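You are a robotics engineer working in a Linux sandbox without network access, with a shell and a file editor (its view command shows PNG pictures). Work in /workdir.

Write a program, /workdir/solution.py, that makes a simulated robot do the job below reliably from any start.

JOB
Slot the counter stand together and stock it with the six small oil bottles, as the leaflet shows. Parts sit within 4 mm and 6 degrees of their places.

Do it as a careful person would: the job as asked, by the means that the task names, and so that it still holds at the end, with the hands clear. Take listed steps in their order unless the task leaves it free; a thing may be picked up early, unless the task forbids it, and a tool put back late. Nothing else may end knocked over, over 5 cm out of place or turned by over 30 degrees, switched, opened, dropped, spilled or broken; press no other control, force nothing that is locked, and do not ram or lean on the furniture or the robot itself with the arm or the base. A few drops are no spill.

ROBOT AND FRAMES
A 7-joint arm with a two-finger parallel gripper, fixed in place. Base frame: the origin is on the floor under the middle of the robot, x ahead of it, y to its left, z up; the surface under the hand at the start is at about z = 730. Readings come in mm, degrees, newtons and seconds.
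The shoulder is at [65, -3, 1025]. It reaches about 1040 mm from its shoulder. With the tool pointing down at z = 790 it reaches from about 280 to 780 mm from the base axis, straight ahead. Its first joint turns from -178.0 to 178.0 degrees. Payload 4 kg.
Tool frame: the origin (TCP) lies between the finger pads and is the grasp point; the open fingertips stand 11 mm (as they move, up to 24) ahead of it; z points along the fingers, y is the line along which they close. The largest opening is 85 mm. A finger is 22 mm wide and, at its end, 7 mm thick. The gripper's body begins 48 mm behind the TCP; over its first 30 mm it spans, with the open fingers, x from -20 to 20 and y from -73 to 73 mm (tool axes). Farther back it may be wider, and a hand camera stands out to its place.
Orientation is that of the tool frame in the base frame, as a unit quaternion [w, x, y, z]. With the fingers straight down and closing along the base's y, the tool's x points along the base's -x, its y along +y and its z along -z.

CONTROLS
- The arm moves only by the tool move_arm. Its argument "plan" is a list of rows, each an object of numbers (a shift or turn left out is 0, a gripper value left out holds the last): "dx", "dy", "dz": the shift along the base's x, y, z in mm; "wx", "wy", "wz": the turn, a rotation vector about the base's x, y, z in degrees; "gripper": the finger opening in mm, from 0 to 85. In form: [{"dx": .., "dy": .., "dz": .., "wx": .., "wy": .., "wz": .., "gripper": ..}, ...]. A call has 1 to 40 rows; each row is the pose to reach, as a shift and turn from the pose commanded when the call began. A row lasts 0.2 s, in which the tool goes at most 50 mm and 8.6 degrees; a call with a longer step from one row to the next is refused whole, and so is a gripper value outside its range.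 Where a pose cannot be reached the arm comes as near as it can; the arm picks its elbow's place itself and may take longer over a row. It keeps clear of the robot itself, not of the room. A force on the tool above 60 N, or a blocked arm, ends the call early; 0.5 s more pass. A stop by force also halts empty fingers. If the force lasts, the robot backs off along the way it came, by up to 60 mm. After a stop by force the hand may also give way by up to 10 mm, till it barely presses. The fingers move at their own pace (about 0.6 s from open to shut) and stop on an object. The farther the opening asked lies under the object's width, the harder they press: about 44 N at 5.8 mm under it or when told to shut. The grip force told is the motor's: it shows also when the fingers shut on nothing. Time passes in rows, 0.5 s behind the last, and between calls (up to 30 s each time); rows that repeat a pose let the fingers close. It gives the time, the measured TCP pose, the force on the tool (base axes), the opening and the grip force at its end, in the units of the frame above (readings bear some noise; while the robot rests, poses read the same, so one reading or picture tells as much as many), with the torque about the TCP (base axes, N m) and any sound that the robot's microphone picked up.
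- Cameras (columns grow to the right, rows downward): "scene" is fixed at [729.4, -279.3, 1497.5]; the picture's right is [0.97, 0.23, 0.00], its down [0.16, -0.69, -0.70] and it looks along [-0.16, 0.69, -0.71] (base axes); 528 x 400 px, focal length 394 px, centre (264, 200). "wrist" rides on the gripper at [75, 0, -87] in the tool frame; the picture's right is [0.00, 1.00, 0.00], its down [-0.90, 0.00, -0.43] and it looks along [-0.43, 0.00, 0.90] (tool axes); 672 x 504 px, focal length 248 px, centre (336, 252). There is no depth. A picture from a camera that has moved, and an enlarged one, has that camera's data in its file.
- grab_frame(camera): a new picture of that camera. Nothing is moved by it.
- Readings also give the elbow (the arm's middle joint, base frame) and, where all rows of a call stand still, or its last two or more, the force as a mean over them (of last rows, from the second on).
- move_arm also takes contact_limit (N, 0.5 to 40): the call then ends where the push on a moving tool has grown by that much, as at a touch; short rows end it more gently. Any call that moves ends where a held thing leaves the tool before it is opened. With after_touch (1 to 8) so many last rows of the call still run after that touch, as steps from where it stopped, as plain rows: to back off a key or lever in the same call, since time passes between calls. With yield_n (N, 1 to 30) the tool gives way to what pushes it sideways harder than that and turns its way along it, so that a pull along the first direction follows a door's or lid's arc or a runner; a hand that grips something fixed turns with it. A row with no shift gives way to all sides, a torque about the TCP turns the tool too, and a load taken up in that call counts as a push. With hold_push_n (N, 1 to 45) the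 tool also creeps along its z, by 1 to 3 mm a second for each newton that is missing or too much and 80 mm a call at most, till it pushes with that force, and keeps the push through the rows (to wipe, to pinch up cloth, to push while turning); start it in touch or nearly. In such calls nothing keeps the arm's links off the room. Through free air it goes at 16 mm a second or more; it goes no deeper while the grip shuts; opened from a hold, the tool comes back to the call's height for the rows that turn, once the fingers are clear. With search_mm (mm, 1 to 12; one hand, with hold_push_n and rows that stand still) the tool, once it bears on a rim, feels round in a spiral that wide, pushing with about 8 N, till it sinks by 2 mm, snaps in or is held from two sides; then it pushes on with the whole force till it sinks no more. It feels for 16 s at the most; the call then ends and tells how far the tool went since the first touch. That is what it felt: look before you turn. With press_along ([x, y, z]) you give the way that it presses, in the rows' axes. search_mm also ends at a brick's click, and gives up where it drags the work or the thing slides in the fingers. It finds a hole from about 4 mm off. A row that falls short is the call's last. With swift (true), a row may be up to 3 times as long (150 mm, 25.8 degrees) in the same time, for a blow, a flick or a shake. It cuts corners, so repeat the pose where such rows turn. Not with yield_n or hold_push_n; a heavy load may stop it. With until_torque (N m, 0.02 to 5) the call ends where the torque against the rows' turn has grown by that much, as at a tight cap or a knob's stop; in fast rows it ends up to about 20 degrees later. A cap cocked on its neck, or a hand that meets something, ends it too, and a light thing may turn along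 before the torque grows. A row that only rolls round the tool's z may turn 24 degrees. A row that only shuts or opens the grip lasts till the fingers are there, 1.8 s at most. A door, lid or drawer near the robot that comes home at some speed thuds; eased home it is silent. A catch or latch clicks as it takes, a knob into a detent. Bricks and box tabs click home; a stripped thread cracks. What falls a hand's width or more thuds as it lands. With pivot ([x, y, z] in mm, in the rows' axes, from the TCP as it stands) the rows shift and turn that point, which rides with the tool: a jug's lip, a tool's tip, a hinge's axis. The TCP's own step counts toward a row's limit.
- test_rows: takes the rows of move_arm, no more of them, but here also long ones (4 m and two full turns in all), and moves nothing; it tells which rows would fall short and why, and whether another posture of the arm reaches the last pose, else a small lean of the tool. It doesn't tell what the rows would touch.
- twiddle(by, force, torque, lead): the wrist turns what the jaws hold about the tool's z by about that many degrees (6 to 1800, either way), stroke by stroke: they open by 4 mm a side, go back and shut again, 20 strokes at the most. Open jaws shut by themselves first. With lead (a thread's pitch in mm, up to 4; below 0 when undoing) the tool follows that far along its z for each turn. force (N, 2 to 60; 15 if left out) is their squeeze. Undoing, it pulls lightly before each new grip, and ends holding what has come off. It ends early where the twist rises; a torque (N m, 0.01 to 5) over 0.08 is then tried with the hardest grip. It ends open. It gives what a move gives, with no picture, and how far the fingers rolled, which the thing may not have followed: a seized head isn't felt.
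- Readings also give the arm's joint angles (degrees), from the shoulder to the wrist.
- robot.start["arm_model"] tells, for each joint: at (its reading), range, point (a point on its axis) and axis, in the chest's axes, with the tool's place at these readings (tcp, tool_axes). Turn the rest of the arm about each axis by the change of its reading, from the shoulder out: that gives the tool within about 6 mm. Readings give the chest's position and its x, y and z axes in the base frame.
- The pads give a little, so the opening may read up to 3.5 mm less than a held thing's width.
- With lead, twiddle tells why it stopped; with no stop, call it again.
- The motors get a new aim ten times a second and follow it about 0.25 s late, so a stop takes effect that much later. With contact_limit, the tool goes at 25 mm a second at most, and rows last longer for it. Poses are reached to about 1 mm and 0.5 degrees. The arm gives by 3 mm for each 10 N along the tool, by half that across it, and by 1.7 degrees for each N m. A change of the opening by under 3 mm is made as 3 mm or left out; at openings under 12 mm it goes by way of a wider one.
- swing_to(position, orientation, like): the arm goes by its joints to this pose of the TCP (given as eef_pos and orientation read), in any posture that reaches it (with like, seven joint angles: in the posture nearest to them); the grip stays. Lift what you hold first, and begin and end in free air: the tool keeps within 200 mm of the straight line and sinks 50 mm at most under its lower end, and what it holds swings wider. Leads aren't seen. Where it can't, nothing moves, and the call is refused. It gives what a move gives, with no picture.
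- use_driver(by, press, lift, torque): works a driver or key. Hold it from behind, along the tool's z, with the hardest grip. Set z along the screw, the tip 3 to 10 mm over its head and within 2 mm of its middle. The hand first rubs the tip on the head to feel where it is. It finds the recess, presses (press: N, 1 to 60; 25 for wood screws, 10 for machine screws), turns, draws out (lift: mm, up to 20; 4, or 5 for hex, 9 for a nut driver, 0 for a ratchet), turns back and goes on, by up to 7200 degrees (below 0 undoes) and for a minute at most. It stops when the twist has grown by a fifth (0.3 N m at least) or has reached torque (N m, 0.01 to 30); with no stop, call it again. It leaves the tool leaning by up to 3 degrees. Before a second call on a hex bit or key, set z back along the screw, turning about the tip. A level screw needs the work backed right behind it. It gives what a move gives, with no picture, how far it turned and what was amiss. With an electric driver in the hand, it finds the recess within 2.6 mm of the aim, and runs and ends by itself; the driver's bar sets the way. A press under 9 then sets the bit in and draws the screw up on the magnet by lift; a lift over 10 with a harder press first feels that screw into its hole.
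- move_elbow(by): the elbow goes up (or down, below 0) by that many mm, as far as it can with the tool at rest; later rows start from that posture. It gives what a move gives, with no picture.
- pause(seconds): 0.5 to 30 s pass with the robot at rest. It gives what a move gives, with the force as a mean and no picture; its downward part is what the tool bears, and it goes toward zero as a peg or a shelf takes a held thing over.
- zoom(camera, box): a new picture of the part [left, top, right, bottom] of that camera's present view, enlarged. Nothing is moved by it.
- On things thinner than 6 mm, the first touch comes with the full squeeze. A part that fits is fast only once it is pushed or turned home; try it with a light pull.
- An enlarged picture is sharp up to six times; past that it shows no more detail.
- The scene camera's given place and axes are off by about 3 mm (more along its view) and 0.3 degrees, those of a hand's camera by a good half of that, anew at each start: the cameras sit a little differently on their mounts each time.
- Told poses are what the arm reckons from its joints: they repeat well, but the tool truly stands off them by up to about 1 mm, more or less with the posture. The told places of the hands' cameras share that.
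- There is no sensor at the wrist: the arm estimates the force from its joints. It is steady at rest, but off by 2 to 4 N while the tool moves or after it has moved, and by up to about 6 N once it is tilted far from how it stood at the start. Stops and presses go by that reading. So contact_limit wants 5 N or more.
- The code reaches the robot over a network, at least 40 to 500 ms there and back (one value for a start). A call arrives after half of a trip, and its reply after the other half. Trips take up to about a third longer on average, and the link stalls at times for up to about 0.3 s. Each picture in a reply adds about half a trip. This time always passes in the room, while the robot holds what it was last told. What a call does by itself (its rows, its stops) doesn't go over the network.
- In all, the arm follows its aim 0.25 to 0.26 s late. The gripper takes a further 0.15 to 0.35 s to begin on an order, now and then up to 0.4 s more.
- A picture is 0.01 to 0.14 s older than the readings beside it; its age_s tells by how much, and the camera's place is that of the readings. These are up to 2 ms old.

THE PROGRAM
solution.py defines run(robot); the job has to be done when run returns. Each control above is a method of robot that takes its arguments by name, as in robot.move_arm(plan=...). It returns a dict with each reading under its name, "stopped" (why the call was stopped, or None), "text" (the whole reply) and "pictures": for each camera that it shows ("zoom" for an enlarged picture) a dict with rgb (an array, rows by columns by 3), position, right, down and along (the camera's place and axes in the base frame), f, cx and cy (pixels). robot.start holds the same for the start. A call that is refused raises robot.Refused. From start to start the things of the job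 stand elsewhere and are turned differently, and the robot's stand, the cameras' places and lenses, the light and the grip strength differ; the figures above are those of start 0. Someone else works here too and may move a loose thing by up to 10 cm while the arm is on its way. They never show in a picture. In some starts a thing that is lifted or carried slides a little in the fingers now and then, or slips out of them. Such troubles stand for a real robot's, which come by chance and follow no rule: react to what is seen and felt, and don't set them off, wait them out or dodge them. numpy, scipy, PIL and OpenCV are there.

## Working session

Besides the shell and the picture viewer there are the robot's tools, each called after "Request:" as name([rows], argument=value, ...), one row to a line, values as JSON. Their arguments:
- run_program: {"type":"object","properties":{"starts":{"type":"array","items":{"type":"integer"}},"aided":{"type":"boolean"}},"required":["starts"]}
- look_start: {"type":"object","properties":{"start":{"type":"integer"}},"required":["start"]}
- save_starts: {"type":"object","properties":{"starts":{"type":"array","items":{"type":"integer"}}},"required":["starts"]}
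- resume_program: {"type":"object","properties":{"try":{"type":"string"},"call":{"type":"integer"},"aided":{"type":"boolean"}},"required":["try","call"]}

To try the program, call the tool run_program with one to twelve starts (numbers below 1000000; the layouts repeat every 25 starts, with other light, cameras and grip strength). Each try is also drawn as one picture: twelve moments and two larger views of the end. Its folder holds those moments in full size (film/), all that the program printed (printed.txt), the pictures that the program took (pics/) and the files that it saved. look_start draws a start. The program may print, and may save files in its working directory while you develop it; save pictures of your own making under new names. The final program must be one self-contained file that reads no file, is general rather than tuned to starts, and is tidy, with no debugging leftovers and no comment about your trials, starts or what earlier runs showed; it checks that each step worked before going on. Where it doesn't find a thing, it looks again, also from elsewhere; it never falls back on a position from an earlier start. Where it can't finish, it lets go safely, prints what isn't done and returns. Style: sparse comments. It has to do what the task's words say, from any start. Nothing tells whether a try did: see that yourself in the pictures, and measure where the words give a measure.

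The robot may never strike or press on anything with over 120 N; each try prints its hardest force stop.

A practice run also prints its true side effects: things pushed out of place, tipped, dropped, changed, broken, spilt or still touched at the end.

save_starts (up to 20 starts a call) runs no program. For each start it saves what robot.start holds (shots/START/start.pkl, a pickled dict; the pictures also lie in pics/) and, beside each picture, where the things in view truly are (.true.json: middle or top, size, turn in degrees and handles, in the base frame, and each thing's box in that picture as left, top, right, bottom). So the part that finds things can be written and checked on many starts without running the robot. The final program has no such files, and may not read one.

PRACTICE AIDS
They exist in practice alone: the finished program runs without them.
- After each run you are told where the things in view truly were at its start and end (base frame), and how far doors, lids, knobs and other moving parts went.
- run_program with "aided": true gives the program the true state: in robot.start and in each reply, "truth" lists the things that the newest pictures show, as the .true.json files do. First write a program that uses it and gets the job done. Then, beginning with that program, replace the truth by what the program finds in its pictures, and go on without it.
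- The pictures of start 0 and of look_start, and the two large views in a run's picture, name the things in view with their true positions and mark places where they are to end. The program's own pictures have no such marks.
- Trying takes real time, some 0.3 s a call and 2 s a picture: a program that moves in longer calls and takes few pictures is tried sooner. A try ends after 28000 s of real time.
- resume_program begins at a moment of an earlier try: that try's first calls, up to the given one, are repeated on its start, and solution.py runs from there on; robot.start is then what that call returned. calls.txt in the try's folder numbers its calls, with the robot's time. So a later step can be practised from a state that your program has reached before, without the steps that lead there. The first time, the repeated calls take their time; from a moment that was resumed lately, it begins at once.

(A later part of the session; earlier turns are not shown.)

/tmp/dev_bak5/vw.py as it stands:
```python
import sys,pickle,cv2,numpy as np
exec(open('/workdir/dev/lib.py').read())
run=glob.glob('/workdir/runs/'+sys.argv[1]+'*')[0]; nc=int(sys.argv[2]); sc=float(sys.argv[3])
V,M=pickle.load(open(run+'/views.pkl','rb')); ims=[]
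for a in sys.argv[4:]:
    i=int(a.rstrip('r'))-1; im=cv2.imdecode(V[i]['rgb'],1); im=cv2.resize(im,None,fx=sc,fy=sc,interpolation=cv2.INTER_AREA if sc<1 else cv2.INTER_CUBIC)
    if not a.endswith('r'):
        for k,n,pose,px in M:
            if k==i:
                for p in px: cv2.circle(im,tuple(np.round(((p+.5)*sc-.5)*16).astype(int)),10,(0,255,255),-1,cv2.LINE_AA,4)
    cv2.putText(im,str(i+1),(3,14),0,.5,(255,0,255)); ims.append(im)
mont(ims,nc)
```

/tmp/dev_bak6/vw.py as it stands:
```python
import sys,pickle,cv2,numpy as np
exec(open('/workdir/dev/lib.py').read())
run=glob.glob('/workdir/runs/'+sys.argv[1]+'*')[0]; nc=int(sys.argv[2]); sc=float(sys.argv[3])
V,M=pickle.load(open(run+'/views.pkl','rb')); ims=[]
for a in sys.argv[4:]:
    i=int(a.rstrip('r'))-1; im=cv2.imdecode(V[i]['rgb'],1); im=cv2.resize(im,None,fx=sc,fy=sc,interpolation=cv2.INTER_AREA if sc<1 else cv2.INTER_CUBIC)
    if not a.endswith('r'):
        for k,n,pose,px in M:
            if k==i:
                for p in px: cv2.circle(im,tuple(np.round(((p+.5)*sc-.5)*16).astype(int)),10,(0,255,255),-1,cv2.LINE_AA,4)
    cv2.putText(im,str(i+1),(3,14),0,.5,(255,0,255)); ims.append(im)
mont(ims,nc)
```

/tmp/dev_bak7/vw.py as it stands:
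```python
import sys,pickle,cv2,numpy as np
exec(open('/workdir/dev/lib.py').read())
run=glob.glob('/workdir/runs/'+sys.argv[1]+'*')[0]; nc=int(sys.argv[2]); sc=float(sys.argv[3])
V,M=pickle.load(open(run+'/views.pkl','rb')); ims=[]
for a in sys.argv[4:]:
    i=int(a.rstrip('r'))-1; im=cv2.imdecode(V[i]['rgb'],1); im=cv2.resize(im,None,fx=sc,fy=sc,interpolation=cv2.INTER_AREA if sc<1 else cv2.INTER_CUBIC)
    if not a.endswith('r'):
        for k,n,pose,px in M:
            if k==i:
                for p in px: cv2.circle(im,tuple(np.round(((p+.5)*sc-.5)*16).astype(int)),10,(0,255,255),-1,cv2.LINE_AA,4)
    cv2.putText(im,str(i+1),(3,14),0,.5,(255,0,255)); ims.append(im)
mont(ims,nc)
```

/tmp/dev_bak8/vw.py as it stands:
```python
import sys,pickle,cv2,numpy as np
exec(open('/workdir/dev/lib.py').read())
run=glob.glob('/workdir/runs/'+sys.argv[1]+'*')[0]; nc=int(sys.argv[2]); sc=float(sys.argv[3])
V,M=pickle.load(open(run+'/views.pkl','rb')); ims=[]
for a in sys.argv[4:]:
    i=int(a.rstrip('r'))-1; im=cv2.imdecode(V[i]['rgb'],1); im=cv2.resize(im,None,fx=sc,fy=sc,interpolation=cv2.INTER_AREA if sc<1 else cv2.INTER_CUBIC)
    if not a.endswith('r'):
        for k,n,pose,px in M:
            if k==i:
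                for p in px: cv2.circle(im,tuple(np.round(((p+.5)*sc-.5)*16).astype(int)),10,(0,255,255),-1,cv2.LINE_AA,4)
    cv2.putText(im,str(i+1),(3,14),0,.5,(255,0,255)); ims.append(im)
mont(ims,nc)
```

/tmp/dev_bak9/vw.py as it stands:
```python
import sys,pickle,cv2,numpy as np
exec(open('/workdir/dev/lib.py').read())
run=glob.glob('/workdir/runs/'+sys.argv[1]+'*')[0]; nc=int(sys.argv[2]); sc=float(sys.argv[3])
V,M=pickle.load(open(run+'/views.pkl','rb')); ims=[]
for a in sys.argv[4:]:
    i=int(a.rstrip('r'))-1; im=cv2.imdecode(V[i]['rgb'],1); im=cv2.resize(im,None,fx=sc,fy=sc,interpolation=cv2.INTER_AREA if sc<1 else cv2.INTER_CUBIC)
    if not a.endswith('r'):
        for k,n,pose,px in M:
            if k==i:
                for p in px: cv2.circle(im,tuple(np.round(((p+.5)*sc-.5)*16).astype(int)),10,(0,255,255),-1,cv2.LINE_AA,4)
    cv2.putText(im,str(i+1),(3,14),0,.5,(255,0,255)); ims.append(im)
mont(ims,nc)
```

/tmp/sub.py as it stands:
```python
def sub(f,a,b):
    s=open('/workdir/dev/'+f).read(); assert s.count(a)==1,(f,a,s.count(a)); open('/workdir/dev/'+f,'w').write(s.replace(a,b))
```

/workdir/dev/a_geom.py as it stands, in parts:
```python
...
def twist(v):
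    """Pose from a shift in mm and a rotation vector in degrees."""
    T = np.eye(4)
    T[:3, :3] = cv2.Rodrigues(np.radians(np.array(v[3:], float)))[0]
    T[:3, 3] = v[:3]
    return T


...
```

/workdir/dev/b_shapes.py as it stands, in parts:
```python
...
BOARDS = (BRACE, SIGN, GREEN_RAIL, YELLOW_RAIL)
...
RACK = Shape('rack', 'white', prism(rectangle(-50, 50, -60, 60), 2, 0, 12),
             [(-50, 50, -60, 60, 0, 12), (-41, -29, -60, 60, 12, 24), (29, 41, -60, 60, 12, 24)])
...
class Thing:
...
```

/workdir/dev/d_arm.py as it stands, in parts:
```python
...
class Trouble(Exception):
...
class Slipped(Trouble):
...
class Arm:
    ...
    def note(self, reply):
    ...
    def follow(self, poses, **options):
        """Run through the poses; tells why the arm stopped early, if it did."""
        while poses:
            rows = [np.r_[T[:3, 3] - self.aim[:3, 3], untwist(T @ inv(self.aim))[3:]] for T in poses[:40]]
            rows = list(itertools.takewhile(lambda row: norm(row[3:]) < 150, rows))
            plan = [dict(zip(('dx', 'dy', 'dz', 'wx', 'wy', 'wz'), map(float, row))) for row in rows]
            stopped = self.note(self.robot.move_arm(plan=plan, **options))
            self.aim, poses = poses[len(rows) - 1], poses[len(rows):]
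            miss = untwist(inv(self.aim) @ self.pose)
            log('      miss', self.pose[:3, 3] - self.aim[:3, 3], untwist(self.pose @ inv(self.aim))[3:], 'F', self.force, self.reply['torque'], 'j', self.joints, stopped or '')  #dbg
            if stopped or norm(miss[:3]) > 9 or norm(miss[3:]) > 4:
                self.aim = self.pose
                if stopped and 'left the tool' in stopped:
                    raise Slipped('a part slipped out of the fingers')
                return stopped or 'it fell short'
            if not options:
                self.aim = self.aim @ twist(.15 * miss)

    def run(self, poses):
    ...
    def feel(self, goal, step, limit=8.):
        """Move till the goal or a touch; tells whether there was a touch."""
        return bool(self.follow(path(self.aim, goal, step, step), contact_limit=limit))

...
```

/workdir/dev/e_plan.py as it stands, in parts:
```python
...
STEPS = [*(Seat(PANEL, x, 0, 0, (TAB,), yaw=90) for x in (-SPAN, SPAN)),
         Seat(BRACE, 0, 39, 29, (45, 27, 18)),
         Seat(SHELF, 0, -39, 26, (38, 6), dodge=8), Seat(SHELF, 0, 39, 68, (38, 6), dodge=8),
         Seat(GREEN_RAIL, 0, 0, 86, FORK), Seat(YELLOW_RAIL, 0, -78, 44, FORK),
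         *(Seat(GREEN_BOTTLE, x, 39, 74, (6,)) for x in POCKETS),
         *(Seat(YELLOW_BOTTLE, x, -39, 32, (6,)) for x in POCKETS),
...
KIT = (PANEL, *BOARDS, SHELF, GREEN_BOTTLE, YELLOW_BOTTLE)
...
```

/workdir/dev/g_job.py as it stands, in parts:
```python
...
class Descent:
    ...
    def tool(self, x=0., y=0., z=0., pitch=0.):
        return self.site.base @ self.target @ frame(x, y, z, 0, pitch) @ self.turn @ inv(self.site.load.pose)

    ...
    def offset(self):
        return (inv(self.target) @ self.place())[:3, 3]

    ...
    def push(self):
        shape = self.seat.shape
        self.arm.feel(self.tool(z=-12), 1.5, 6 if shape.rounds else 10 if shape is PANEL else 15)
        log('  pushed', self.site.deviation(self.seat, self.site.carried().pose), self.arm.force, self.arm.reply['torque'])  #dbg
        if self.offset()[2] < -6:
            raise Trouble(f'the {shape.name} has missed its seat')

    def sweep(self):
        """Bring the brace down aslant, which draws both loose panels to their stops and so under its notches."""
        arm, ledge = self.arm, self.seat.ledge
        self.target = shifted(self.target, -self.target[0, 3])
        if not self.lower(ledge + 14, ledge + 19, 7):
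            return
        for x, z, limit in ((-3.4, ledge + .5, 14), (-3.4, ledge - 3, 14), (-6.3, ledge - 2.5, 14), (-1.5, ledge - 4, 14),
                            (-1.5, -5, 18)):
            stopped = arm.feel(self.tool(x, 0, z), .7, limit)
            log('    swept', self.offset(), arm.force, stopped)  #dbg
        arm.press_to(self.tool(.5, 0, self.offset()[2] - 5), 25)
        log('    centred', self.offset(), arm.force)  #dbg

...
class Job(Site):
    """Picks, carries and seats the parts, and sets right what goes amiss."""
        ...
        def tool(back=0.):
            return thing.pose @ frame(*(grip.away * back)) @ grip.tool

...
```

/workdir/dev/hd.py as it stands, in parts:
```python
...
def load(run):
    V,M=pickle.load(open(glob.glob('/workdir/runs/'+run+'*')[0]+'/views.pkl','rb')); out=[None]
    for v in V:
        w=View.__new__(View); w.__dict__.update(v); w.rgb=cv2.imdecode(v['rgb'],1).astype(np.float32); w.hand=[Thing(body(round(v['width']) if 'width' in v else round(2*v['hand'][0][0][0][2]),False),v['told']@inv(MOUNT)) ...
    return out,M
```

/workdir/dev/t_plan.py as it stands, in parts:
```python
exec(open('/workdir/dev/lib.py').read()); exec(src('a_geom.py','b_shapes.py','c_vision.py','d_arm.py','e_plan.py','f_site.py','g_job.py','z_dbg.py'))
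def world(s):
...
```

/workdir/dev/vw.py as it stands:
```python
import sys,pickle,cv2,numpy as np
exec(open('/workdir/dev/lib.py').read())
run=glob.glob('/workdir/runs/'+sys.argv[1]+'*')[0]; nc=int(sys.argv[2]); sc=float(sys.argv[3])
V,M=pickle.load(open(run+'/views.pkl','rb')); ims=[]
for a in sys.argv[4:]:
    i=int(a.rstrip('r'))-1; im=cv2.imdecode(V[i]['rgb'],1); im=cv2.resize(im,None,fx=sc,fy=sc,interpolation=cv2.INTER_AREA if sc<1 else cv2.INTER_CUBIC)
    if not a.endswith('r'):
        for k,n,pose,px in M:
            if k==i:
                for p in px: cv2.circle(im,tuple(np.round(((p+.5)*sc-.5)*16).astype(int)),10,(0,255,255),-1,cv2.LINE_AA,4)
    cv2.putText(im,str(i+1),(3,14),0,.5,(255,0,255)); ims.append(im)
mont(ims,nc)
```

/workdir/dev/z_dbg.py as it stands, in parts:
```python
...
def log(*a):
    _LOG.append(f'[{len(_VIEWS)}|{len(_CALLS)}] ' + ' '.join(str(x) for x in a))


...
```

Request:
run_program(starts=[0], aided=true)

```text
start 0: the program crashed; ended at 5 s after 3 calls; force stops 0; side effects: none; picture: runs/037_start0/film.png
truly, at the start (base frame, mm): stand foot middle [587.0, 397.0, 740.0], turned -54.0 degrees; side panel middle [444.0, 526.0, 845.0], turned -34.0 degrees; side panel middle [686.0, 240.0, 845.0], turned -55.0 degrees; cross brace middle [410.0, 549.0, 760.0], turned 56.0 degrees; yellow price rail middle [375.0, 573.0, 756.0], turned 56.0 degrees; green price rail middle [734.0, 171.0, 756.0], turned 35.0 degrees; sign board middle [710.0, 206.0, 769.0], turned 35.0 degrees; bottle shelf middle [330.0, 312.0, 736.0], turned -54.0 degrees; small palm oil bottle middle [219.0, 440.0, 788.0], turned 34.0 degrees; small palm oil bottle middle [343.0, 675.0, 788.0], turned 120.0 degrees;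 small palm oil bottle middle [278.0, 570.0, 788.0], turned 38.0 degrees; bottle shelf middle [520.0, 136.0, 736.0], turned -40.0 degrees; small coconut oil bottle middle [715.0, 55.0, 788.0], turned -65.0 degrees; small coconut oil bottle middle [880.0, 211.0, 788.0], turned 133.0 degrees; small coconut oil bottle middle [614.0, 17.0, 788.0], turned -113.0 degrees; pan rest middle [98.0, 622.0, 807.0], turned -135.0 degrees
truly, at the end (base frame, mm): stand foot middle [587.0, 397.0, 740.0], turned -54.0 degrees; side panel middle [444.0, 526.0, 845.0], turned -34.0 degrees; side panel middle [686.0, 240.0, 845.0], turned -55.0 degrees; cross brace middle [410.0, 549.0, 760.0], turned 56.0 degrees; yellow price rail middle [375.0, 573.0, 756.0], turned 56.0 degrees; green price rail middle [734.0, 171.0, 756.0], turned 35.0 degrees; sign board middle [710.0, 206.0, 769.0], turned 35.0 degrees; bottle shelf middle [330.0, 312.0, 736.0], turned -54.0 degrees; small palm oil bottle middle [219.0, 440.0, 788.0], turned 34.0 degrees; small palm oil bottle middle [343.0, 675.0, 788.0], turned 120.0 degrees; small palm oil bottle middle [278.0, 570.0, 788.0], turned 38.0 degrees; bottle shelf middle [520.0, 136.0, 736.0], turned -40.0 degrees; small coconut oil bottle middle [715.0, 55.0, 788.0], turned -65.0 degrees; small coconut oil bottle middle [880.0, 211.0, 788.0], turned 133.0 degrees; small coconut oil bottle middle [614.0, 17.0, 788.0], turned -113.0 degrees; board holder middle [410.0, 549.0, 742.0], turned -34.0 degrees
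None {'stopped': None, 'time': 2.7, 'eef_pos': [427.2, 556.0, 1026.7], 'orientation': [0.001, 0.0, 1.0, 0.001], 'force': [-0.9, -0.8, -0.8], 'torque': [-0.23, -0.06, 0.22], 'gripper_width': 85.2, 'grasp_force': 0.1, 'joint angles': [56.4, 63.9, -0.7, 2.4, 0.7, 113.5, 123.6], 'elbow': [272.9, 311.9, 1209.9], 'out of reach, approached as far as the arm can': 'row 6 (row 6: joint 4 at its end (1 is at the shoulder); short by 10.0 mm and 0.0 degrees)', "joints allow a turn about the tool's z of": [300.0, -50.0], 'chest position': [0.0, 0.1, 1024.7], 'chest axes': [[1.0, 0.0, 0.0], [0.0, 1.0, 0.0], [0.0, 0.0, 1.0]]}
time: 2.7
eef_pos: [427.2, 556.0, 1026.7]
orientation: [0.001, 0.0, 1.0, 0.001]
force: [-0.9, -0.8, -0.8]
torque: [-0.23, -0.06, 0.22]
gripper_width: 85.2
grasp_force: 0.1
joint angles: [56.4, 63.9, -0.7, 2.4, 0.7, 113.5, 123.6]
elbow: [272.9, 311.9, 1209.9]
out of reach, approached as far as the arm can: row 6 (row 6: joint 4 at its end (1 is at the shoulder); short by 10.0 mm and 0.0 degrees)
joints allow a turn about the tool's z of: [300.0, -50.0]
chest position: [0.0, 0.1, 1024.7]
chest axes: [[1.0, 0.0, 0.0], [0.0, 1.0, 0.0], [0.0, 0.0, 1.0]]
[416.9, 546.4, 1026.7]
None [428.1, 557.0, 1025.6]
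time: 5.3
eef_pos: [428.1, 557.0, 1025.6]
orientation: [0.001, 0.0, 1.0, 0.002]
force: [-0.2, -1.3, -0.6]
torque: [0.05, -0.2, 0.09]
gripper_width: 85.2
grasp_force: 0.0
joint angles: [56.4, 64.5, -0.6, 1.2, 0.6, 114.1, 123.6]
elbow: [275.0, 313.9, 1206.0]
out of reach, approached as far as the arm can: row 5 (row 5: joint 4 at its end (1 is at the shoulder); short by 6.0 mm and 0.0 degrees)
joint
Traceback (most recent call last):
  File "solution.py", line 8, in run
    raise SystemError
SystemError
```

```bash
cd /workdir; cat > /tmp/e2.py <<'EOF'
exec(open('/tmp/sub.py').read())
sub('d_arm.py','''            stopped = self.note(self.robot.move_arm(plan=plan, **options))
            self.aim, poses''','''            reply = self.robot.move_arm(plan=plan, **options)
            stopped = self.note(reply)
            self.aim, poses''')
sub('d_arm.py','''            if stopped or norm(miss[:3]) > 9 or norm(miss[3:]) > 4:
                self.aim = self.pose
                if stopped and 'left the tool' in stopped:
                    raise Slipped('a part slipped out of the fingers')
                return stopped or 'it fell short'
            if not options:
                self.aim = self.aim @ twist(.15 * miss)
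''','''            if stopped or any(key.startswith('out of reach') for key in reply):
                log('  SHORT', [v for k, v in reply.items() if k.startswith('out of reach')]) if not stopped else 0  #dbg
                self.aim = self.pose
            elif not options:
                self.aim = self.aim @ twist(.15 * miss)
            if stopped and 'left the tool' in stopped:
                raise Slipped('a part slipped out of the fingers')
            if stopped or norm(miss[:3]) > 9 or norm(miss[3:]) > 4:
                return stopped or 'it fell short'
''')
EOF
python /tmp/e2.py; grep -n Slipped dev/[a-g]_*.py; awk -F'[][|]' '$3>=585' runs/036_start61/log.txt | grep -E 'sign|TROUBLE|squared|pushed|lean|plumb' | sed 's/  */ /g' | cut -c1-170 | head -70
```

```text
dev/d_arm.py:16:class Slipped(Trouble):
dev/d_arm.py:160:                raise Slipped('a part slipped out of the fingers')
[121|600] CAUGHT sign board [-0.53 0.43 11.24]
[123|608] pushed [ 2.05 1.76 4.71 0.81 -1.05 0.01] [-3. -1.4 34.5] [-0.16, 0.13, -0.02]
[123|610] TROUBLE the arm was stopped: it fell short None
[131|637] sits sign board [-1.56 1.02 5.42 0.81 3.23 0.06] 0.6 err [1. 1.1 1.2] tilt 4
[131|637] lean [0.2, -0.3] si(-94,842)t1 si(95,841)t0 cr(0,786)t0 ye(0,796)t0 gr(-0,838)t0 si(1,953)t4 bo(0,812)t0 bo(-0,770)t0
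[131|637] stage lodged sign board 2
[131|640] pick sign board [-4. 0. 56.22] lean 13 firm [ 33. 53. 0. 36. 13. 88. -83.]
[134|656] CAUGHT sign board [1.05 0.68 9.4 ]
[136|663] CAUGHT sign board [0.58 1.07 9.16]
[138|670] pushed [ 2.43 1.25 4.05 0.95 -0.81 0.03] [-1.8 -3.6 29. ] [-0.15, -0.05, 0.03]
[138|672] TROUBLE the arm was stopped: it fell short None
[146|699] sits sign board [-1.72 0.93 5.81 1.1 3.34 -0.25] 0.82 err [1.4 1.1 0.8] tilt 4
[146|699] lean [0.4, -0.3] si(-93,842)t1 si(95,841)t0 cr(-1,786)t1 ye(0,796)t0 gr(0,838)t0 si(1,953)t4 bo(1,812)t0 bo(-0,770)t0
[146|699] stage lodged sign board 3
[146|702] pick sign board [-4. 0. 56.22] lean 13 firm [ 33. 53. 0. 37. 12. 88. -83.]
[149|718] CAUGHT sign board [-0.24 0.33 11.13]
[151|726] pushed [ 2.54 1.02 4.79 0.76 -0.11 -0.05] [ 1.2 0. 18.5] [-0.35, 0.38, -0.08]
[151|728] TROUBLE the arm was stopped: it fell short None
[159|755] sits sign board [-1.13 0.58 5.71 0.58 3.06 -0.03] 0.6 err [1.8 0.5 0.9] tilt 4
[159|755] lean [0.4, -0.1] si(-93,842)t1 si(95,841)t0 cr(0,786)t1 ye(0,796)t0 gr(0,838)t0 si(2,953)t4 bo(1,812)t0 bo(0,770)t0
[159|755] stage lodged sign board 4
[159|758] pick sign board [-4. 0. 56.22] lean 13 firm [ 33. 53. 0. 36. 13. 89. -83.]
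[162|775] pushed [ 1.92 0.93 4.84 0.72 -0.05 0.08] [ 0. -1.6 22.6] [0.1, -0.11, 0.08]
[162|777] TROUBLE the arm was stopped: it fell short None
[170|804] sits sign board [-1.43 0.58 5.64 0.97 3.22 -0. ] 0.64 err [2. 0.9 1. ] tilt 4
[170|804] lean [0.4, -0.2] si(-94,842)t1 si(95,841)t0 cr(0,786)t1 ye(0,796)t0 gr(0,838)t0 si(2,953)t4 bo(0,812)t0 bo(0,770)t0
[170|804] stage lodged sign board 5
[170|807] pick sign board [-4. 0. 56.22] lean 13 firm [ 33. 53. 0. 37. 13. 88. -83.]
[173|824] CAUGHT sign board [0.28 1.22 9.13]
[175|828] pushed [ 1.99 0.79 4.27 0.1 -0.37 0.16] [5.2 0.4 2.2] [0.11, 0.22, -0.06]
[176|833] sits sign board [-1.52 0.67 5.6 0.76 3.24 -0.06] 0.98 err [0.8 0.6 1. ] tilt 4
[176|833] lean [0.4, -0.3] si(-94,842)t1 si(95,841)t0 cr(0,786)t1 ye(0,796)t0 gr(0,838)t0 si(1,953)t4 bo(0,812)t0 bo(0,770)t0
[176|833] stage lodged sign board 6
[176|836] pick sign board [-4. 0. 56.22] lean 13 firm [ 33. 53. 0. 36. 13. 88. -83.]
[179|853] CAUGHT sign board [ 0.01 1.28 10.5 ]
[181|861] pushed [ 1.6 1.56 4.71 0.68 -0.49 0.02] [-2. 0.9 30.9] [-0.22, -0.03, -0.09]
[181|863] TROUBLE the arm was stopped: it fell short None
[189|890] sits sign board [-1.82 0.28 5.56 0.83 3.3 -0.07] 0.73 err [1.9 0.7 1.1] tilt 4
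[189|890] lean [0.3, -0.3] si(-94,842)t1 si(95,841)t0 cr(0,786)t1 ye(-0,796)t0 gr(0,838)t0 si(2,953)t4 bo(0,812)t0 bo(-0,770)t0
[189|890] stage lodged sign board 7
[189|893] pick sign board [-4. 0. 56.22] lean 13 firm [ 33. 53. 0. 37. 12. 88. -83.]
[192|910] pushed [ 2.5 1.15 4.77 0.7 0.05 -0.02] [ 0.4 0. 19.2] [-0.04, -0.07, 0.04]
[192|912] TROUBLE the arm was stopped: it fell short None
[200|939] sits sign board [-1.43 0.48 5.41 0.88 3.23 -0.03] 0.72 err [1.7 0.8 1.2] tilt 4
[200|939] lean [0.3, -0.1] si(-94,842)t1 si(96,841)t0 cr(0,786)t1 ye(1,796)t0 gr(1,838)t0 si(2,953)t4 bo(0,812)t0 bo(-0,770)t0
[203|948] sits sign board [-1.41 0.24 6.15 0.72 3.19 0.04] 0.71 err [1.6 1. 0.5] tilt 4
[203|948] lean [0.3, -0.2] si(-94,842)t1 si(96,841)t0 cr(0,786)t1 ye(1,796)t0 gr(1,838)t0 si(2,953)t4 bo(0,812)t0 bo(-0,770)t0
```

```bash
cd /workdir; awk -F'[][|]' '$3>=560 && $3<=672' runs/036_start61/log.txt | grep -vE 'fingers|swing|found|sits (shelf|cross|green|yellow)|foot| miss ' | sed 's/  */ /g' | cut -c1-170 | head -90; python dev/vw.py 036_start61 2 1 176 121 122 123
```

```text
[114|561] stand [-0.2 0.2 0. 0. 0. 0.07] 0.72
[114|567] plumbed 0 [-1.06 -1.28 -0.59] [-2.2 -5.4 5. ]
[115|572] sits side panel [-0.26 0.04 -0.75 0.18 0.15 -0.16] 0.89 err [ 1.1 -0.9 1.3] tilt 1
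[115|572] sits side panel [-0.61 0.32 0.07 -0.05 0.24 -0.19] 0.9 err [ 0.8 -1. -0.6] tilt 0
[115|572] lean [0.2, -0.1] si(-94,842)t1 si(96,841)t0 cr(0,786)t0 ye(0,796)t0 gr(0,838)t0 bo(0,812)t0 bo(1,770)t0
[115|572] plan 1.9
[115|572] stage seat sign board 1
[115|575] pick sign board [-4. 0. 56.22] lean 16 firm [ 1. 54. 0. 71. -15. 44. 51.]
[116|580] sight [0.45 1.05 0. 0. 0. 0.01] 0.97 err [ 0.2 -1.3 -0.5] tilt 0
[118|585] sight [ 0.42 0.17 -0. 0. 0. -0.1 ] 1.0 err [-0.3 -1.5 -0.5] tilt 0
[118|586] width 6.1 [0.2 0.2 1.4] 38.8
[120|592] in hand [ 0. 0.32 -0.02 0. -0. 0.19] 0.94 err [-0. 0.6 0.6] tilt 0
[121|593] stand [ 0.26 -0.19 0. 0. 0. 0.05] 0.64
[121|595] eased 1.4 [ 0.31 0.93 23.17] lag -0.3 [ 2. -0.7 -1. ] False
[121|596] eased 1.4 [ 0.12 0.1 18.66] lag 3.2 [0.6 1.4 3.2] False
[121|597] eased 1.4 [-0.45 0.27 12.16] lag 0.7 [ 1.1 -0.9 3.3] False
[121|598] eased 1.4 [-0.61 0.1 11.33] lag 3.9 [3.6 2.4 6.1] False
[121|599] eased 1.4 [-0.49 0.34 11.24] lag 0.0 [ 0.4 0.7 15. ] True
[121|600] CAUGHT sign board [-0.53 0.43 11.24]
[123|603] in hand [ 0. 0.1 -0.32 0. -0. -0.12] 0.97 err [-0.4 0.8 0.8] tilt 1
[123|605] eased 2.0 [1.47 0.58 5.22] lag -4.5 [ 2.9 -2.7 8.9] False
[123|606] eased 2.0 [1.54 0.85 5.05] lag 1.7 [ 2.8 2.7 15.9] False
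[123|607] eased 2.0 [1.68 1. 4.95] lag 4.9 [-0.1 -0.4 20.4] False
[123|608] pushed [ 2.05 1.76 4.71 0.81 -1.05 0.01] [-3. -1.4 34.5] [-0.16, 0.13, -0.02]
[123|610] TROUBLE the arm was stopped: it fell short None
[131|637] sits side panel [-0.57 0.29 -1.29 0.22 0.38 -0.05] 0.79 err [ 1.6 -1.2 1.8] tilt 1
[131|637] sits side panel [-0.42 0.16 0.22 -0.34 0.28 0.03] 0.83 err [ 1.7 -0.7 -0.7] tilt 0
[131|637] sits sign board [-1.56 1.02 5.42 0.81 3.23 0.06] 0.6 err [1. 1.1 1.2] tilt 4
[131|637] lean [0.2, -0.3] si(-94,842)t1 si(95,841)t0 cr(0,786)t0 ye(0,796)t0 gr(-0,838)t0 si(1,953)t4 bo(0,812)t0 bo(-0,770)t0
[131|637] plan 1.1
[131|637] stage lodged sign board 2
[131|640] pick sign board [-4. 0. 56.22] lean 13 firm [ 33. 53. 0. 36. 13. 88. -83.]
[132|644] sight [ 1.46 0.49 0. 0. -0. -0.03] 0.98 err [-0.4 0.6 1.1] tilt 4
[134|649] sight [ 0.15 0.48 0. -0. 0. -0.11] 1.0 err [-0.6 0.2 1.1] tilt 4
[134|650] width 6.1 [ 0.8 1.4 -0.6] 38.8
[134|650] ends [10.78 0.07]
[134|653] eased 1.4 [ 1.07 0.69 16.11] lag 2.4 [0.7 1.1 2.1] False
[134|654] eased 1.4 [ 1.2 0.23 11.49] lag 1.8 [2.6 2. 4.4] False
[134|655] eased 1.4 [1.09 0.73 9.3 ] lag 6.8 [ 3.3 -3.1 7.9] False
[134|656] CAUGHT sign board [1.05 0.68 9.4 ]
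[136|659] in hand [-0. -0.35 -0.02 -0. 0. 0.63] 0.98 err [0.2 0.8 1.2] tilt 1
[136|661] eased 2.0 [ 0.07 0.51 10.77] lag 2.5 [ 1.1 -2.5 1.3] False
[136|662] eased 2.0 [0.58 1.07 9.26] lag 0.0 [ 1.8 -1. 9.5] True
[136|663] CAUGHT sign board [0.58 1.07 9.16]
[138|666] in hand [ 0. 0.54 -0.08 -0. 0. -0.09] 0.97 err [-0.6 -0.1 1.4] tilt 1
[138|668] eased 1.4 [1.3 0.67 6.39] lag -1.7 [ 2.1 -2.4 7.7] False
[138|669] eased 1.4 [2.06 0.88 4.21] lag 4.2 [ 2. -2.4 15.4] False
[138|670] pushed [ 2.43 1.25 4.05 0.95 -0.81 0.03] [-1.8 -3.6 29. ] [-0.15, -0.05, 0.03]
[138|672] TROUBLE the arm was stopped: it fell short None
```

View /tmp/m.png

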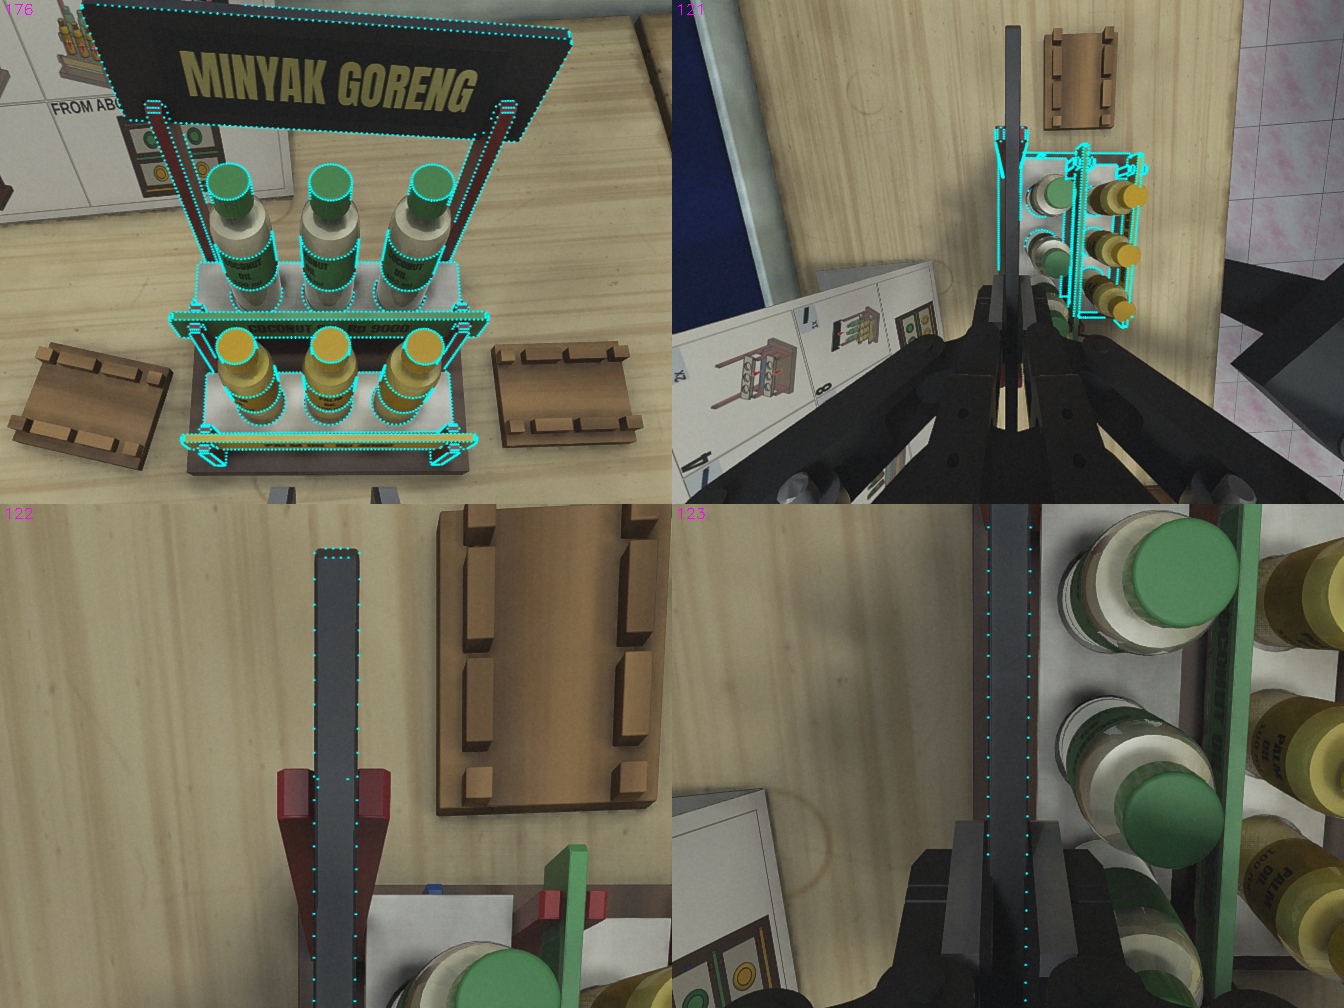

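```bash
cd /workdir; cat dev/p_x2.py | head -40; grep lens runs/036_start61/log.txt; sed -n '1,3p;570,574p;636,640p' runs/036_start61/calls.txt; cat dev/build.py
```

```text
del STEPS[3:]
_adv = Job.advance
def adv(self, seat):
    if seat.shape is BRACE:
        monitor(self, 'before')
        pinch(self, STEPS[0], (7,), 'L')
        pinch(self, STEPS[0], (0,), 'L')
    return _adv(self, seat)
Job.advance = adv
_run = Descent.run
def drun(self, lodged, go):
    if self.seat.shape is not BRACE:
        return _run(self, lodged, go)
    site, arm, seat = self.site, self.arm, self.seat
    site.travel(self.tool(z=seat.depth + 20))
    self.slide(); site.sight_stand()
    _CAL['brace'] = 0
    def st(tag, mon=True):
        arm.rest()
        R = site.base[:3, :3]
        t = f'{tag} at {self.offset().round(1)} F {(arm.force @ R).round(1)} T {(np.array(arm.reply["torque"]) @ R)[1]:.2f}'
        monitor(site, t) if mon else log('X', t)
    self.lower(seat.ledge + 3, 0); st('above')
    for x in (2, -2, 0, 2, -2, 0):
        arm.feel(self.tool(x, 0, 21), .5, 14); st(f'free {x}', False)
    for x in (0, .7, -.7, 1.4, -1.4, 0):
        k = nudge(arm, self.tool(x, 0, 19.5)); st(f'nudged {x} {k}', False)
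        arm.feel(shifted(arm.aim, z=-4), .5, 10); st('peck')
        if self.offset()[2] < 16.2:
            break
        arm.feel(shifted(arm.aim, z=4), 1, 10)
    arm.feel(shifted(arm.aim, z=-4), .5, 10); st('deeper')
    site.release(); monitor(site, 'released', True)
    site.done[seat] = seat.pose
    pinch(site, STEPS[0], (0, -7, 7, 0), 'L')
    pinch(site, STEPS[1], (0, -7, 7, 0), 'R')
    raise SystemExit
Descent.run = drun
[7|24] lens [-2.82 -0.83  1.34 -0.23  0.12 -0.22  2.11 -1.76  0.32] 0.9955696202531645
1 1.0 s move_arm
2 2.6 s move_arm
3 10.7 s swing_to
570 1112.5 s move_arm
571 1113.6 s pause
572 1113.7 s zoom
573 1115.6 s move_arm
574 1116.4 s move_arm
636 1232.7 s pause
637 1232.8 s zoom
638 1235.1 s move_arm
639 1236.0 s move_arm
640 1240.3 s swing_to
import sys,re
D='/workdir/dev/'
s=''.join(open(D+n).read() for n in ('a_geom.py','b_shapes.py','c_vision.py','d_arm.py','e_plan.py','f_site.py','g_job.py'))
if len(sys.argv)>1 and sys.argv[1]=='final':
    s=''.join(l for l in s.splitlines(True) if not l.rstrip().endswith('#dbg'))
else:
    s+=open(D+'z_dbg.py').read()
    for p in sys.argv[1:]: s+='\n\n'+open(D+p).read()
s=re.sub(r'\n{4,}','\n\n\n',s)
open('/workdir/solution.py','w').write(s)
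compile(s,'solution.py','exec'); print(len(s.splitlines()),'lines')
```

```bash
cd /workdir; cat > /tmp/e3.py <<'EOF'
exec(open('/tmp/sub.py').read())
sub('g_job.py','''            raise Trouble(f'the {shape.name} has missed its seat')

''','''            raise Trouble(f'the {shape.name} has missed its seat')
        if shape in BOARDS and self.offset()[2] > 2.8:
            self.slide()

    def slide(self):
        """Work a board that is in at one end to and fro under a press, till its other notch takes."""
        for x in (0, 2, 3.5, 5, 0, -2, -3.5, -5, 0, 5, 6.5, 8, 0, -5, -6.5, -8, 0):
            self.arm.feel(self.tool(x, 0, -1), .7, 20)
            log('    slid', x, self.offset(), self.arm.force)  #dbg
            if self.offset()[2] < 2.3:
                self.arm.feel(self.tool(z=-8), 1.5, 15)
                return

''')
EOF
python /tmp/e3.py; cat > dev/p_resume.py <<'EOF'
def _work_from(self):
    import re
    d = pickle.loads(_STATE)
    self.base, self.ground = d['base'], d['ground']
    self.racks = [Thing(RACK, T) for T in d['racks']]
    self.loose = [Thing(KIT[k], T) for k, T in d['loose']]
    self.placed = {STEPS[k]: T for k, T in d['placed'].items()}
    self.lens, self.wood = twist(_LENS), np.array(_WOOD)
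_init0 = Job.__init__
def _init(self, robot):
    robot.start = dict(robot.grab_frame(camera='wrist'), **{k: v for k, v in robot.pause(seconds=.5).items() if k != 'pictures'})
    _init0(self, robot)
Job.__init__ = _init
Job.find_foot = _work_from
_stock0 = Job.take_stock
def _stock(self):
    Job.take_stock = _stock0
Job.take_stock = _stock
EOF
cat > dev/mkres.py <<'EOF'
import sys,pickle,glob,re
d=glob.glob('/workdir/runs/'+sys.argv[1]+'*')[0]
S=pickle.load(open(d+'/states.pkl','rb')); st=S[int(sys.argv[2])]
V,_=pickle.load(open(d+'/views.pkl','rb'))
lens=[float(v) for v in re.findall(r'lens \[(.*?)\]',open(d+'/log.txt').read())[-1].split()[:6]]
open('/workdir/dev/p_state.py','w').write(f"_STATE={pickle.dumps(st)!r}\n_LENS={lens}\n_WOOD={[float(v) for v in V[-1]['wood']]}\n")
print(sorted(S))
EOF
python dev/mkres.py 036_start61 637 && python dev/build.py p_state.py p_resume.py
```

```text
[62, 116, 147, 217, 287, 320, 353, 386, 414, 442, 470, 498, 526, 572, 637, 699, 755, 804, 833, 890]
2078 lines
```

Request:
resume_program(try="runs/036_start61", call=637, aided=true)

```text
start 61: the program ran to its end; ended at 1362 s after 81 calls; force stops 0; side effects: none; picture: runs/038_start61/film.png
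truly, at the start (base frame, mm): stand foot middle [613.0, 274.0, 740.0], turned -50.0 degrees; side panel middle [449.0, 367.0, 845.0], turned -62.0 degrees; side panel middle [696.0, 107.0, 845.0], turned -48.0 degrees; cross brace middle [429.0, 405.0, 760.0], turned 28.0 degrees; yellow price rail middle [410.0, 442.0, 756.0], turned 28.0 degrees; green price rail middle [753.0, 45.0, 756.0], turned 42.0 degrees; sign board middle [724.0, 76.0, 769.0], turned 42.0 degrees; bottle shelf middle [364.0, 209.0, 736.0], turned -54.0 degrees; small palm oil bottle middle [307.0, 446.0, 788.0], turned 138.0 degrees; small palm oil bottle middle [189.0, 463.0, 788.0], turned -67.0 degrees; small palm oil bottle middle [229.0, 321.0, 788.0], turned -29.0 degrees; bottle shelf middle [536.0, 38.0, 736.0], turned -44.0 degrees; small coconut oil bottle middle [698.0, -102.0, 788.0], turned -102.0 degrees; small coconut oil bottle middle [610.0, -93.0, 788.0], turned 58.0 degrees; small coconut oil bottle middle [817.0, -30.0, 788.0], turned -133.0 degrees
truly, at the end (base frame, mm): stand foot middle [594.0, 257.0, 740.0], turned -49.0 degrees; side panel middle [532.0, 328.0, 842.0], turned -49.0 degrees; side panel middle [656.0, 184.0, 842.0], turned -49.0 degrees; cross brace middle [623.0, 282.0, 786.0], turned -49.0 degrees; yellow price rail middle [535.0, 206.0, 796.0], turned -49.0 degrees; green price rail middle [594.0, 256.0, 838.0], turned -49.0 degrees; sign board middle [654.0, 306.0, 947.0], turned -49.0 degrees; bottle shelf middle [624.0, 282.0, 812.0], turned -49.0 degrees; small palm oil bottle middle [528.0, 275.0, 828.0], turned 104.0 degrees; small palm oil bottle middle [601.0, 187.0, 828.0], turned -161.0 degrees; small palm oil bottle middle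 [566.0, 231.0, 828.0], turned -48.0 degrees; bottle shelf middle [564.0, 231.0, 770.0], turned -49.0 degrees; small coconut oil bottle middle [660.0, 238.0, 870.0], turned -76.0 degrees; small coconut oil bottle middle [587.0, 324.0, 870.0], turned 129.0 degrees; small coconut oil bottle middle [624.0, 281.0, 870.0], turned -92.0 degrees; board holder middle [724.0, 76.0, 742.0], turned -48.0 degrees
[] 14 done
views 13 time 1361.9 cpu 6 MB 134
```

```bash
cd /workdir; grep -vE 'fingers|swing|found|sits (shelf|cross|green|yellow)|foot| miss ' runs/038_start61/log.txt | sed 's/  */ /g' | cut -c1-170 | head -50; grep -hE 'pushed' runs/036*/log.txt | sed 's/  */ /g;s/\[ /[/g' | awk '{print $5}' | sort -n | tail -22 | tr '\n' ' '
```

```text
[1|11] sits side panel [-0.34 0.31 -0.6 0.27 0.13 -0.07] 0.77 err [ 1.4 -0.9 1.1] tilt 1
[1|11] sits side panel [-0.27 0.25 0.8 -0.45 -0.11 0.12] 0.82 err [ 1.8 -0.8 -1.3] tilt 0
[2|14] sits side panel [-0.34 0.28 -0.19 0.29 0.1 -0.07] 0.77 err [ 1.4 -0.8 0.7] tilt 1
[2|14] sits side panel [-0.34 0.25 1.01 -0.41 -0.06 0.09] 0.81 err [ 1.7 -0.7 -1.5] tilt 0
[2|14] lean [0.3, -0.4] si(-94,842)t1 si(95,841)t0 cr(0,786)t0 ye(-0,796)t0 gr(-0,838)t0 si(1,953)t4 bo(0,812)t0 bo(-0,770)t0
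[3|20] sits side panel [-0.22 0.32 -0.51 0.34 -0.03 -0.06] 0.77 err [ 1.6 -1. 1. ] tilt 1
[3|20] sits side panel [-0.26 0.27 0.47 -0.39 0.03 0.15] 0.82 err [ 1.7 -0.9 -1. ] tilt 0
[4|23] sits side panel [-0.28 0.32 -0.49 0.32 0.03 -0.04] 0.76 err [ 1.6 -1. 1. ] tilt 1
[4|23] sits side panel [-0.29 0.29 0.55 -0.38 0.04 0.16] 0.81 err [ 1.8 -0.9 -1.1] tilt 0
[4|23] lean [0.3, -0.4] si(-94,842)t1 si(95,841)t0 cr(0,786)t0 ye(0,796)t0 gr(-0,838)t0 si(1,953)t4 bo(0,812)t0 bo(-0,770)t0
[5|29] sits side panel [-0.2 0.36 -0.46 0.34 -0.01 -0.08] 0.77 err [ 1.4 -0.8 1. ] tilt 1
[5|29] sits side panel [-0.23 0.25 0.9 -0.44 -0.17 0.13] 0.81 err [ 1.7 -0.7 -1.4] tilt 0
[6|32] sits side panel [-0.25 0.31 -0.28 0.33 -0. -0.11] 0.76 err [ 1.6 -0.7 0.8] tilt 1
[6|32] sits side panel [-0.42 0.23 0.74 -0.39 0. 0.11] 0.78 err [ 1.8 -0.5 -1.2] tilt 0
[6|32] lean [0.3, -0.4] si(-94,842)t1 si(95,841)t0 cr(0,786)t0 ye(-0,796)t0 gr(-0,838)t0 si(1,953)t4 bo(0,812)t0 bo(-0,770)t0
[6|32] plan 1.1
[6|32] stage lodged sign board 1
[6|35] pick sign board [-4. 0. 56.22] lean 13 firm [ 33. 53. 0. 36. 13. 88. -83.]
[7|39] sight [ 1.43 0.54 0. -0. -0. -0.04] 0.99 err [-0.4 0.6 1.1] tilt 4
[9|44] sight [-0.01 0.23 0. -0. 0. -0.05] 0.99 err [-0.4 0.4 1.1] tilt 4
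[9|45] width 6.1 [-0.2 -0.7 0. ] 38.5
[9|45] ends [10.78 0.07]
[9|48] eased 1.4 [ 0.41 1.23 15.42] lag 1.3 [1.3 0.7 3.9] False
[9|49] eased 1.4 [-0.13 1.09 11.82] lag 1.7 [2.4 0.6 2.9] False
[9|50] eased 1.4 [ 0.43 1.17 10.25] lag 4.9 [0.2 0.7 6.9] False
[9|51] eased 1.4 [0.73 1.14 8.91] lag 8.9 [ 0.9 0.9 11.9] True
[9|52] pushed [ 1.98 1.53 4.84 0.79 0.28 -0.2 ] [ 0.1 -1.7 20.6] [0.07, 0.26, 0.12]
[9|53] slid 0 [2.16 1.27 4.84] [ 2.2 -0.7 7.7]
[9|54] slid 2 [2.16 1.27 4.84] [1. 0.1 7.9]
[9|55] slid 3.5 [2.22 1.34 4.84] [-0.1 1.3 8. ]
[9|56] slid 5 [2.57 1.29 4.84] [-0.9 2. 8.1]
[9|57] slid 0 [3.61 1.28 4.16] [ 4. -1.5 6.7]
[9|58] slid -2 [3.42 1.13 4.17] [ 6.5 -2.2 6. ]
[9|59] slid -3.5 [3.24 1.09 4.17] [ 6.1 -3.4 6.3]
[9|60] slid -5 [0.57 0.74 4.27] [ 5.6 -3.6 5.1]
[9|61] slid 0 [1.11 0.59 3.87] [1. 1.5 5.3]
[9|62] slid 5 [3.87 0.73 1.87] [-0.4 3. 5.7]
[9|67] squared [ 2.04 0.65 -1.41] [6. 0.1 5.5]
[10|72] sits side panel [-0.37 0.14 -0.64 0.33 0.04 -0.06] 0.75 err [ 0.9 -0.3 1.1] tilt 1
[10|72] sits side panel [-0.32 0.35 0.7 0.13 -0.1 0.35] 0.8 err [ 1.3 -1. -0.2] tilt 1
[10|72] sits sign board [ 0.46 0.83 -0.62 1.01 -0.43 -0.03] 0.98 err [1.7 0.5 1.1] tilt 0
[10|72] lean [0.3, 0.1] si(-94,842)t1 si(96,842)t1 cr(-0,786)t1 ye(0,796)t0 gr(1,838)t0 si(2,947)t0 bo(1,812)t0 bo(0,770)t0
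[13|81] sits side panel [-0.58 0.07 -1.06 0.28 0.25 0.02] 0.81 err [ 0.9 -0.2 1.6] tilt 1
[13|81] sits side panel [-0.52 0.33 0.72 0.18 0.08 0.29] 0.8 err [ 1.3 -0.7 -0.2] tilt 1
[13|81] sits sign board [ 0.54 0.78 -0.73 0.81 -0.4 0.02] 0.59 err [1.5 0.6 1.2] tilt 0
[13|81] lean [0.3, 0.2] si(-94,842)t1 si(96,842)t1 cr(-0,786)t1 ye(0,796)t0 gr(1,838)t0 si(2,947)t0 bo(1,812)t0 bo(0,770)t0
0.17 0.17 0.18 0.2 0.2 0.2 0.22 0.25 0.28 0.29 0.31 0.4 0.41 0.54 0.94 4.05 4.27 4.71 4.71 4.77 4.79 4.84 
```

```bash
cd /workdir; python - <<'EOF'
exec(open('/tmp/sub.py').read())
sub('g_job.py','(0, 2, 3.5, 5, 0, -2, -3.5, -5, 0, 5, 6.5, 8, 0, -5, -6.5, -8, 0)','(0, 3, 5, 7, 0, -3, -5, -7, 0, 6, 9, 0, -6, -9, 0)')
sub('d_arm.py','''class Slipped(Trouble):
    pass


''','')
sub('d_arm.py','raise Slipped(','raise Trouble(')
sub('p_drop.py','raise Slipped(','raise Trouble(')
EOF
python dev/build.py
```

```text
2049 lines
```

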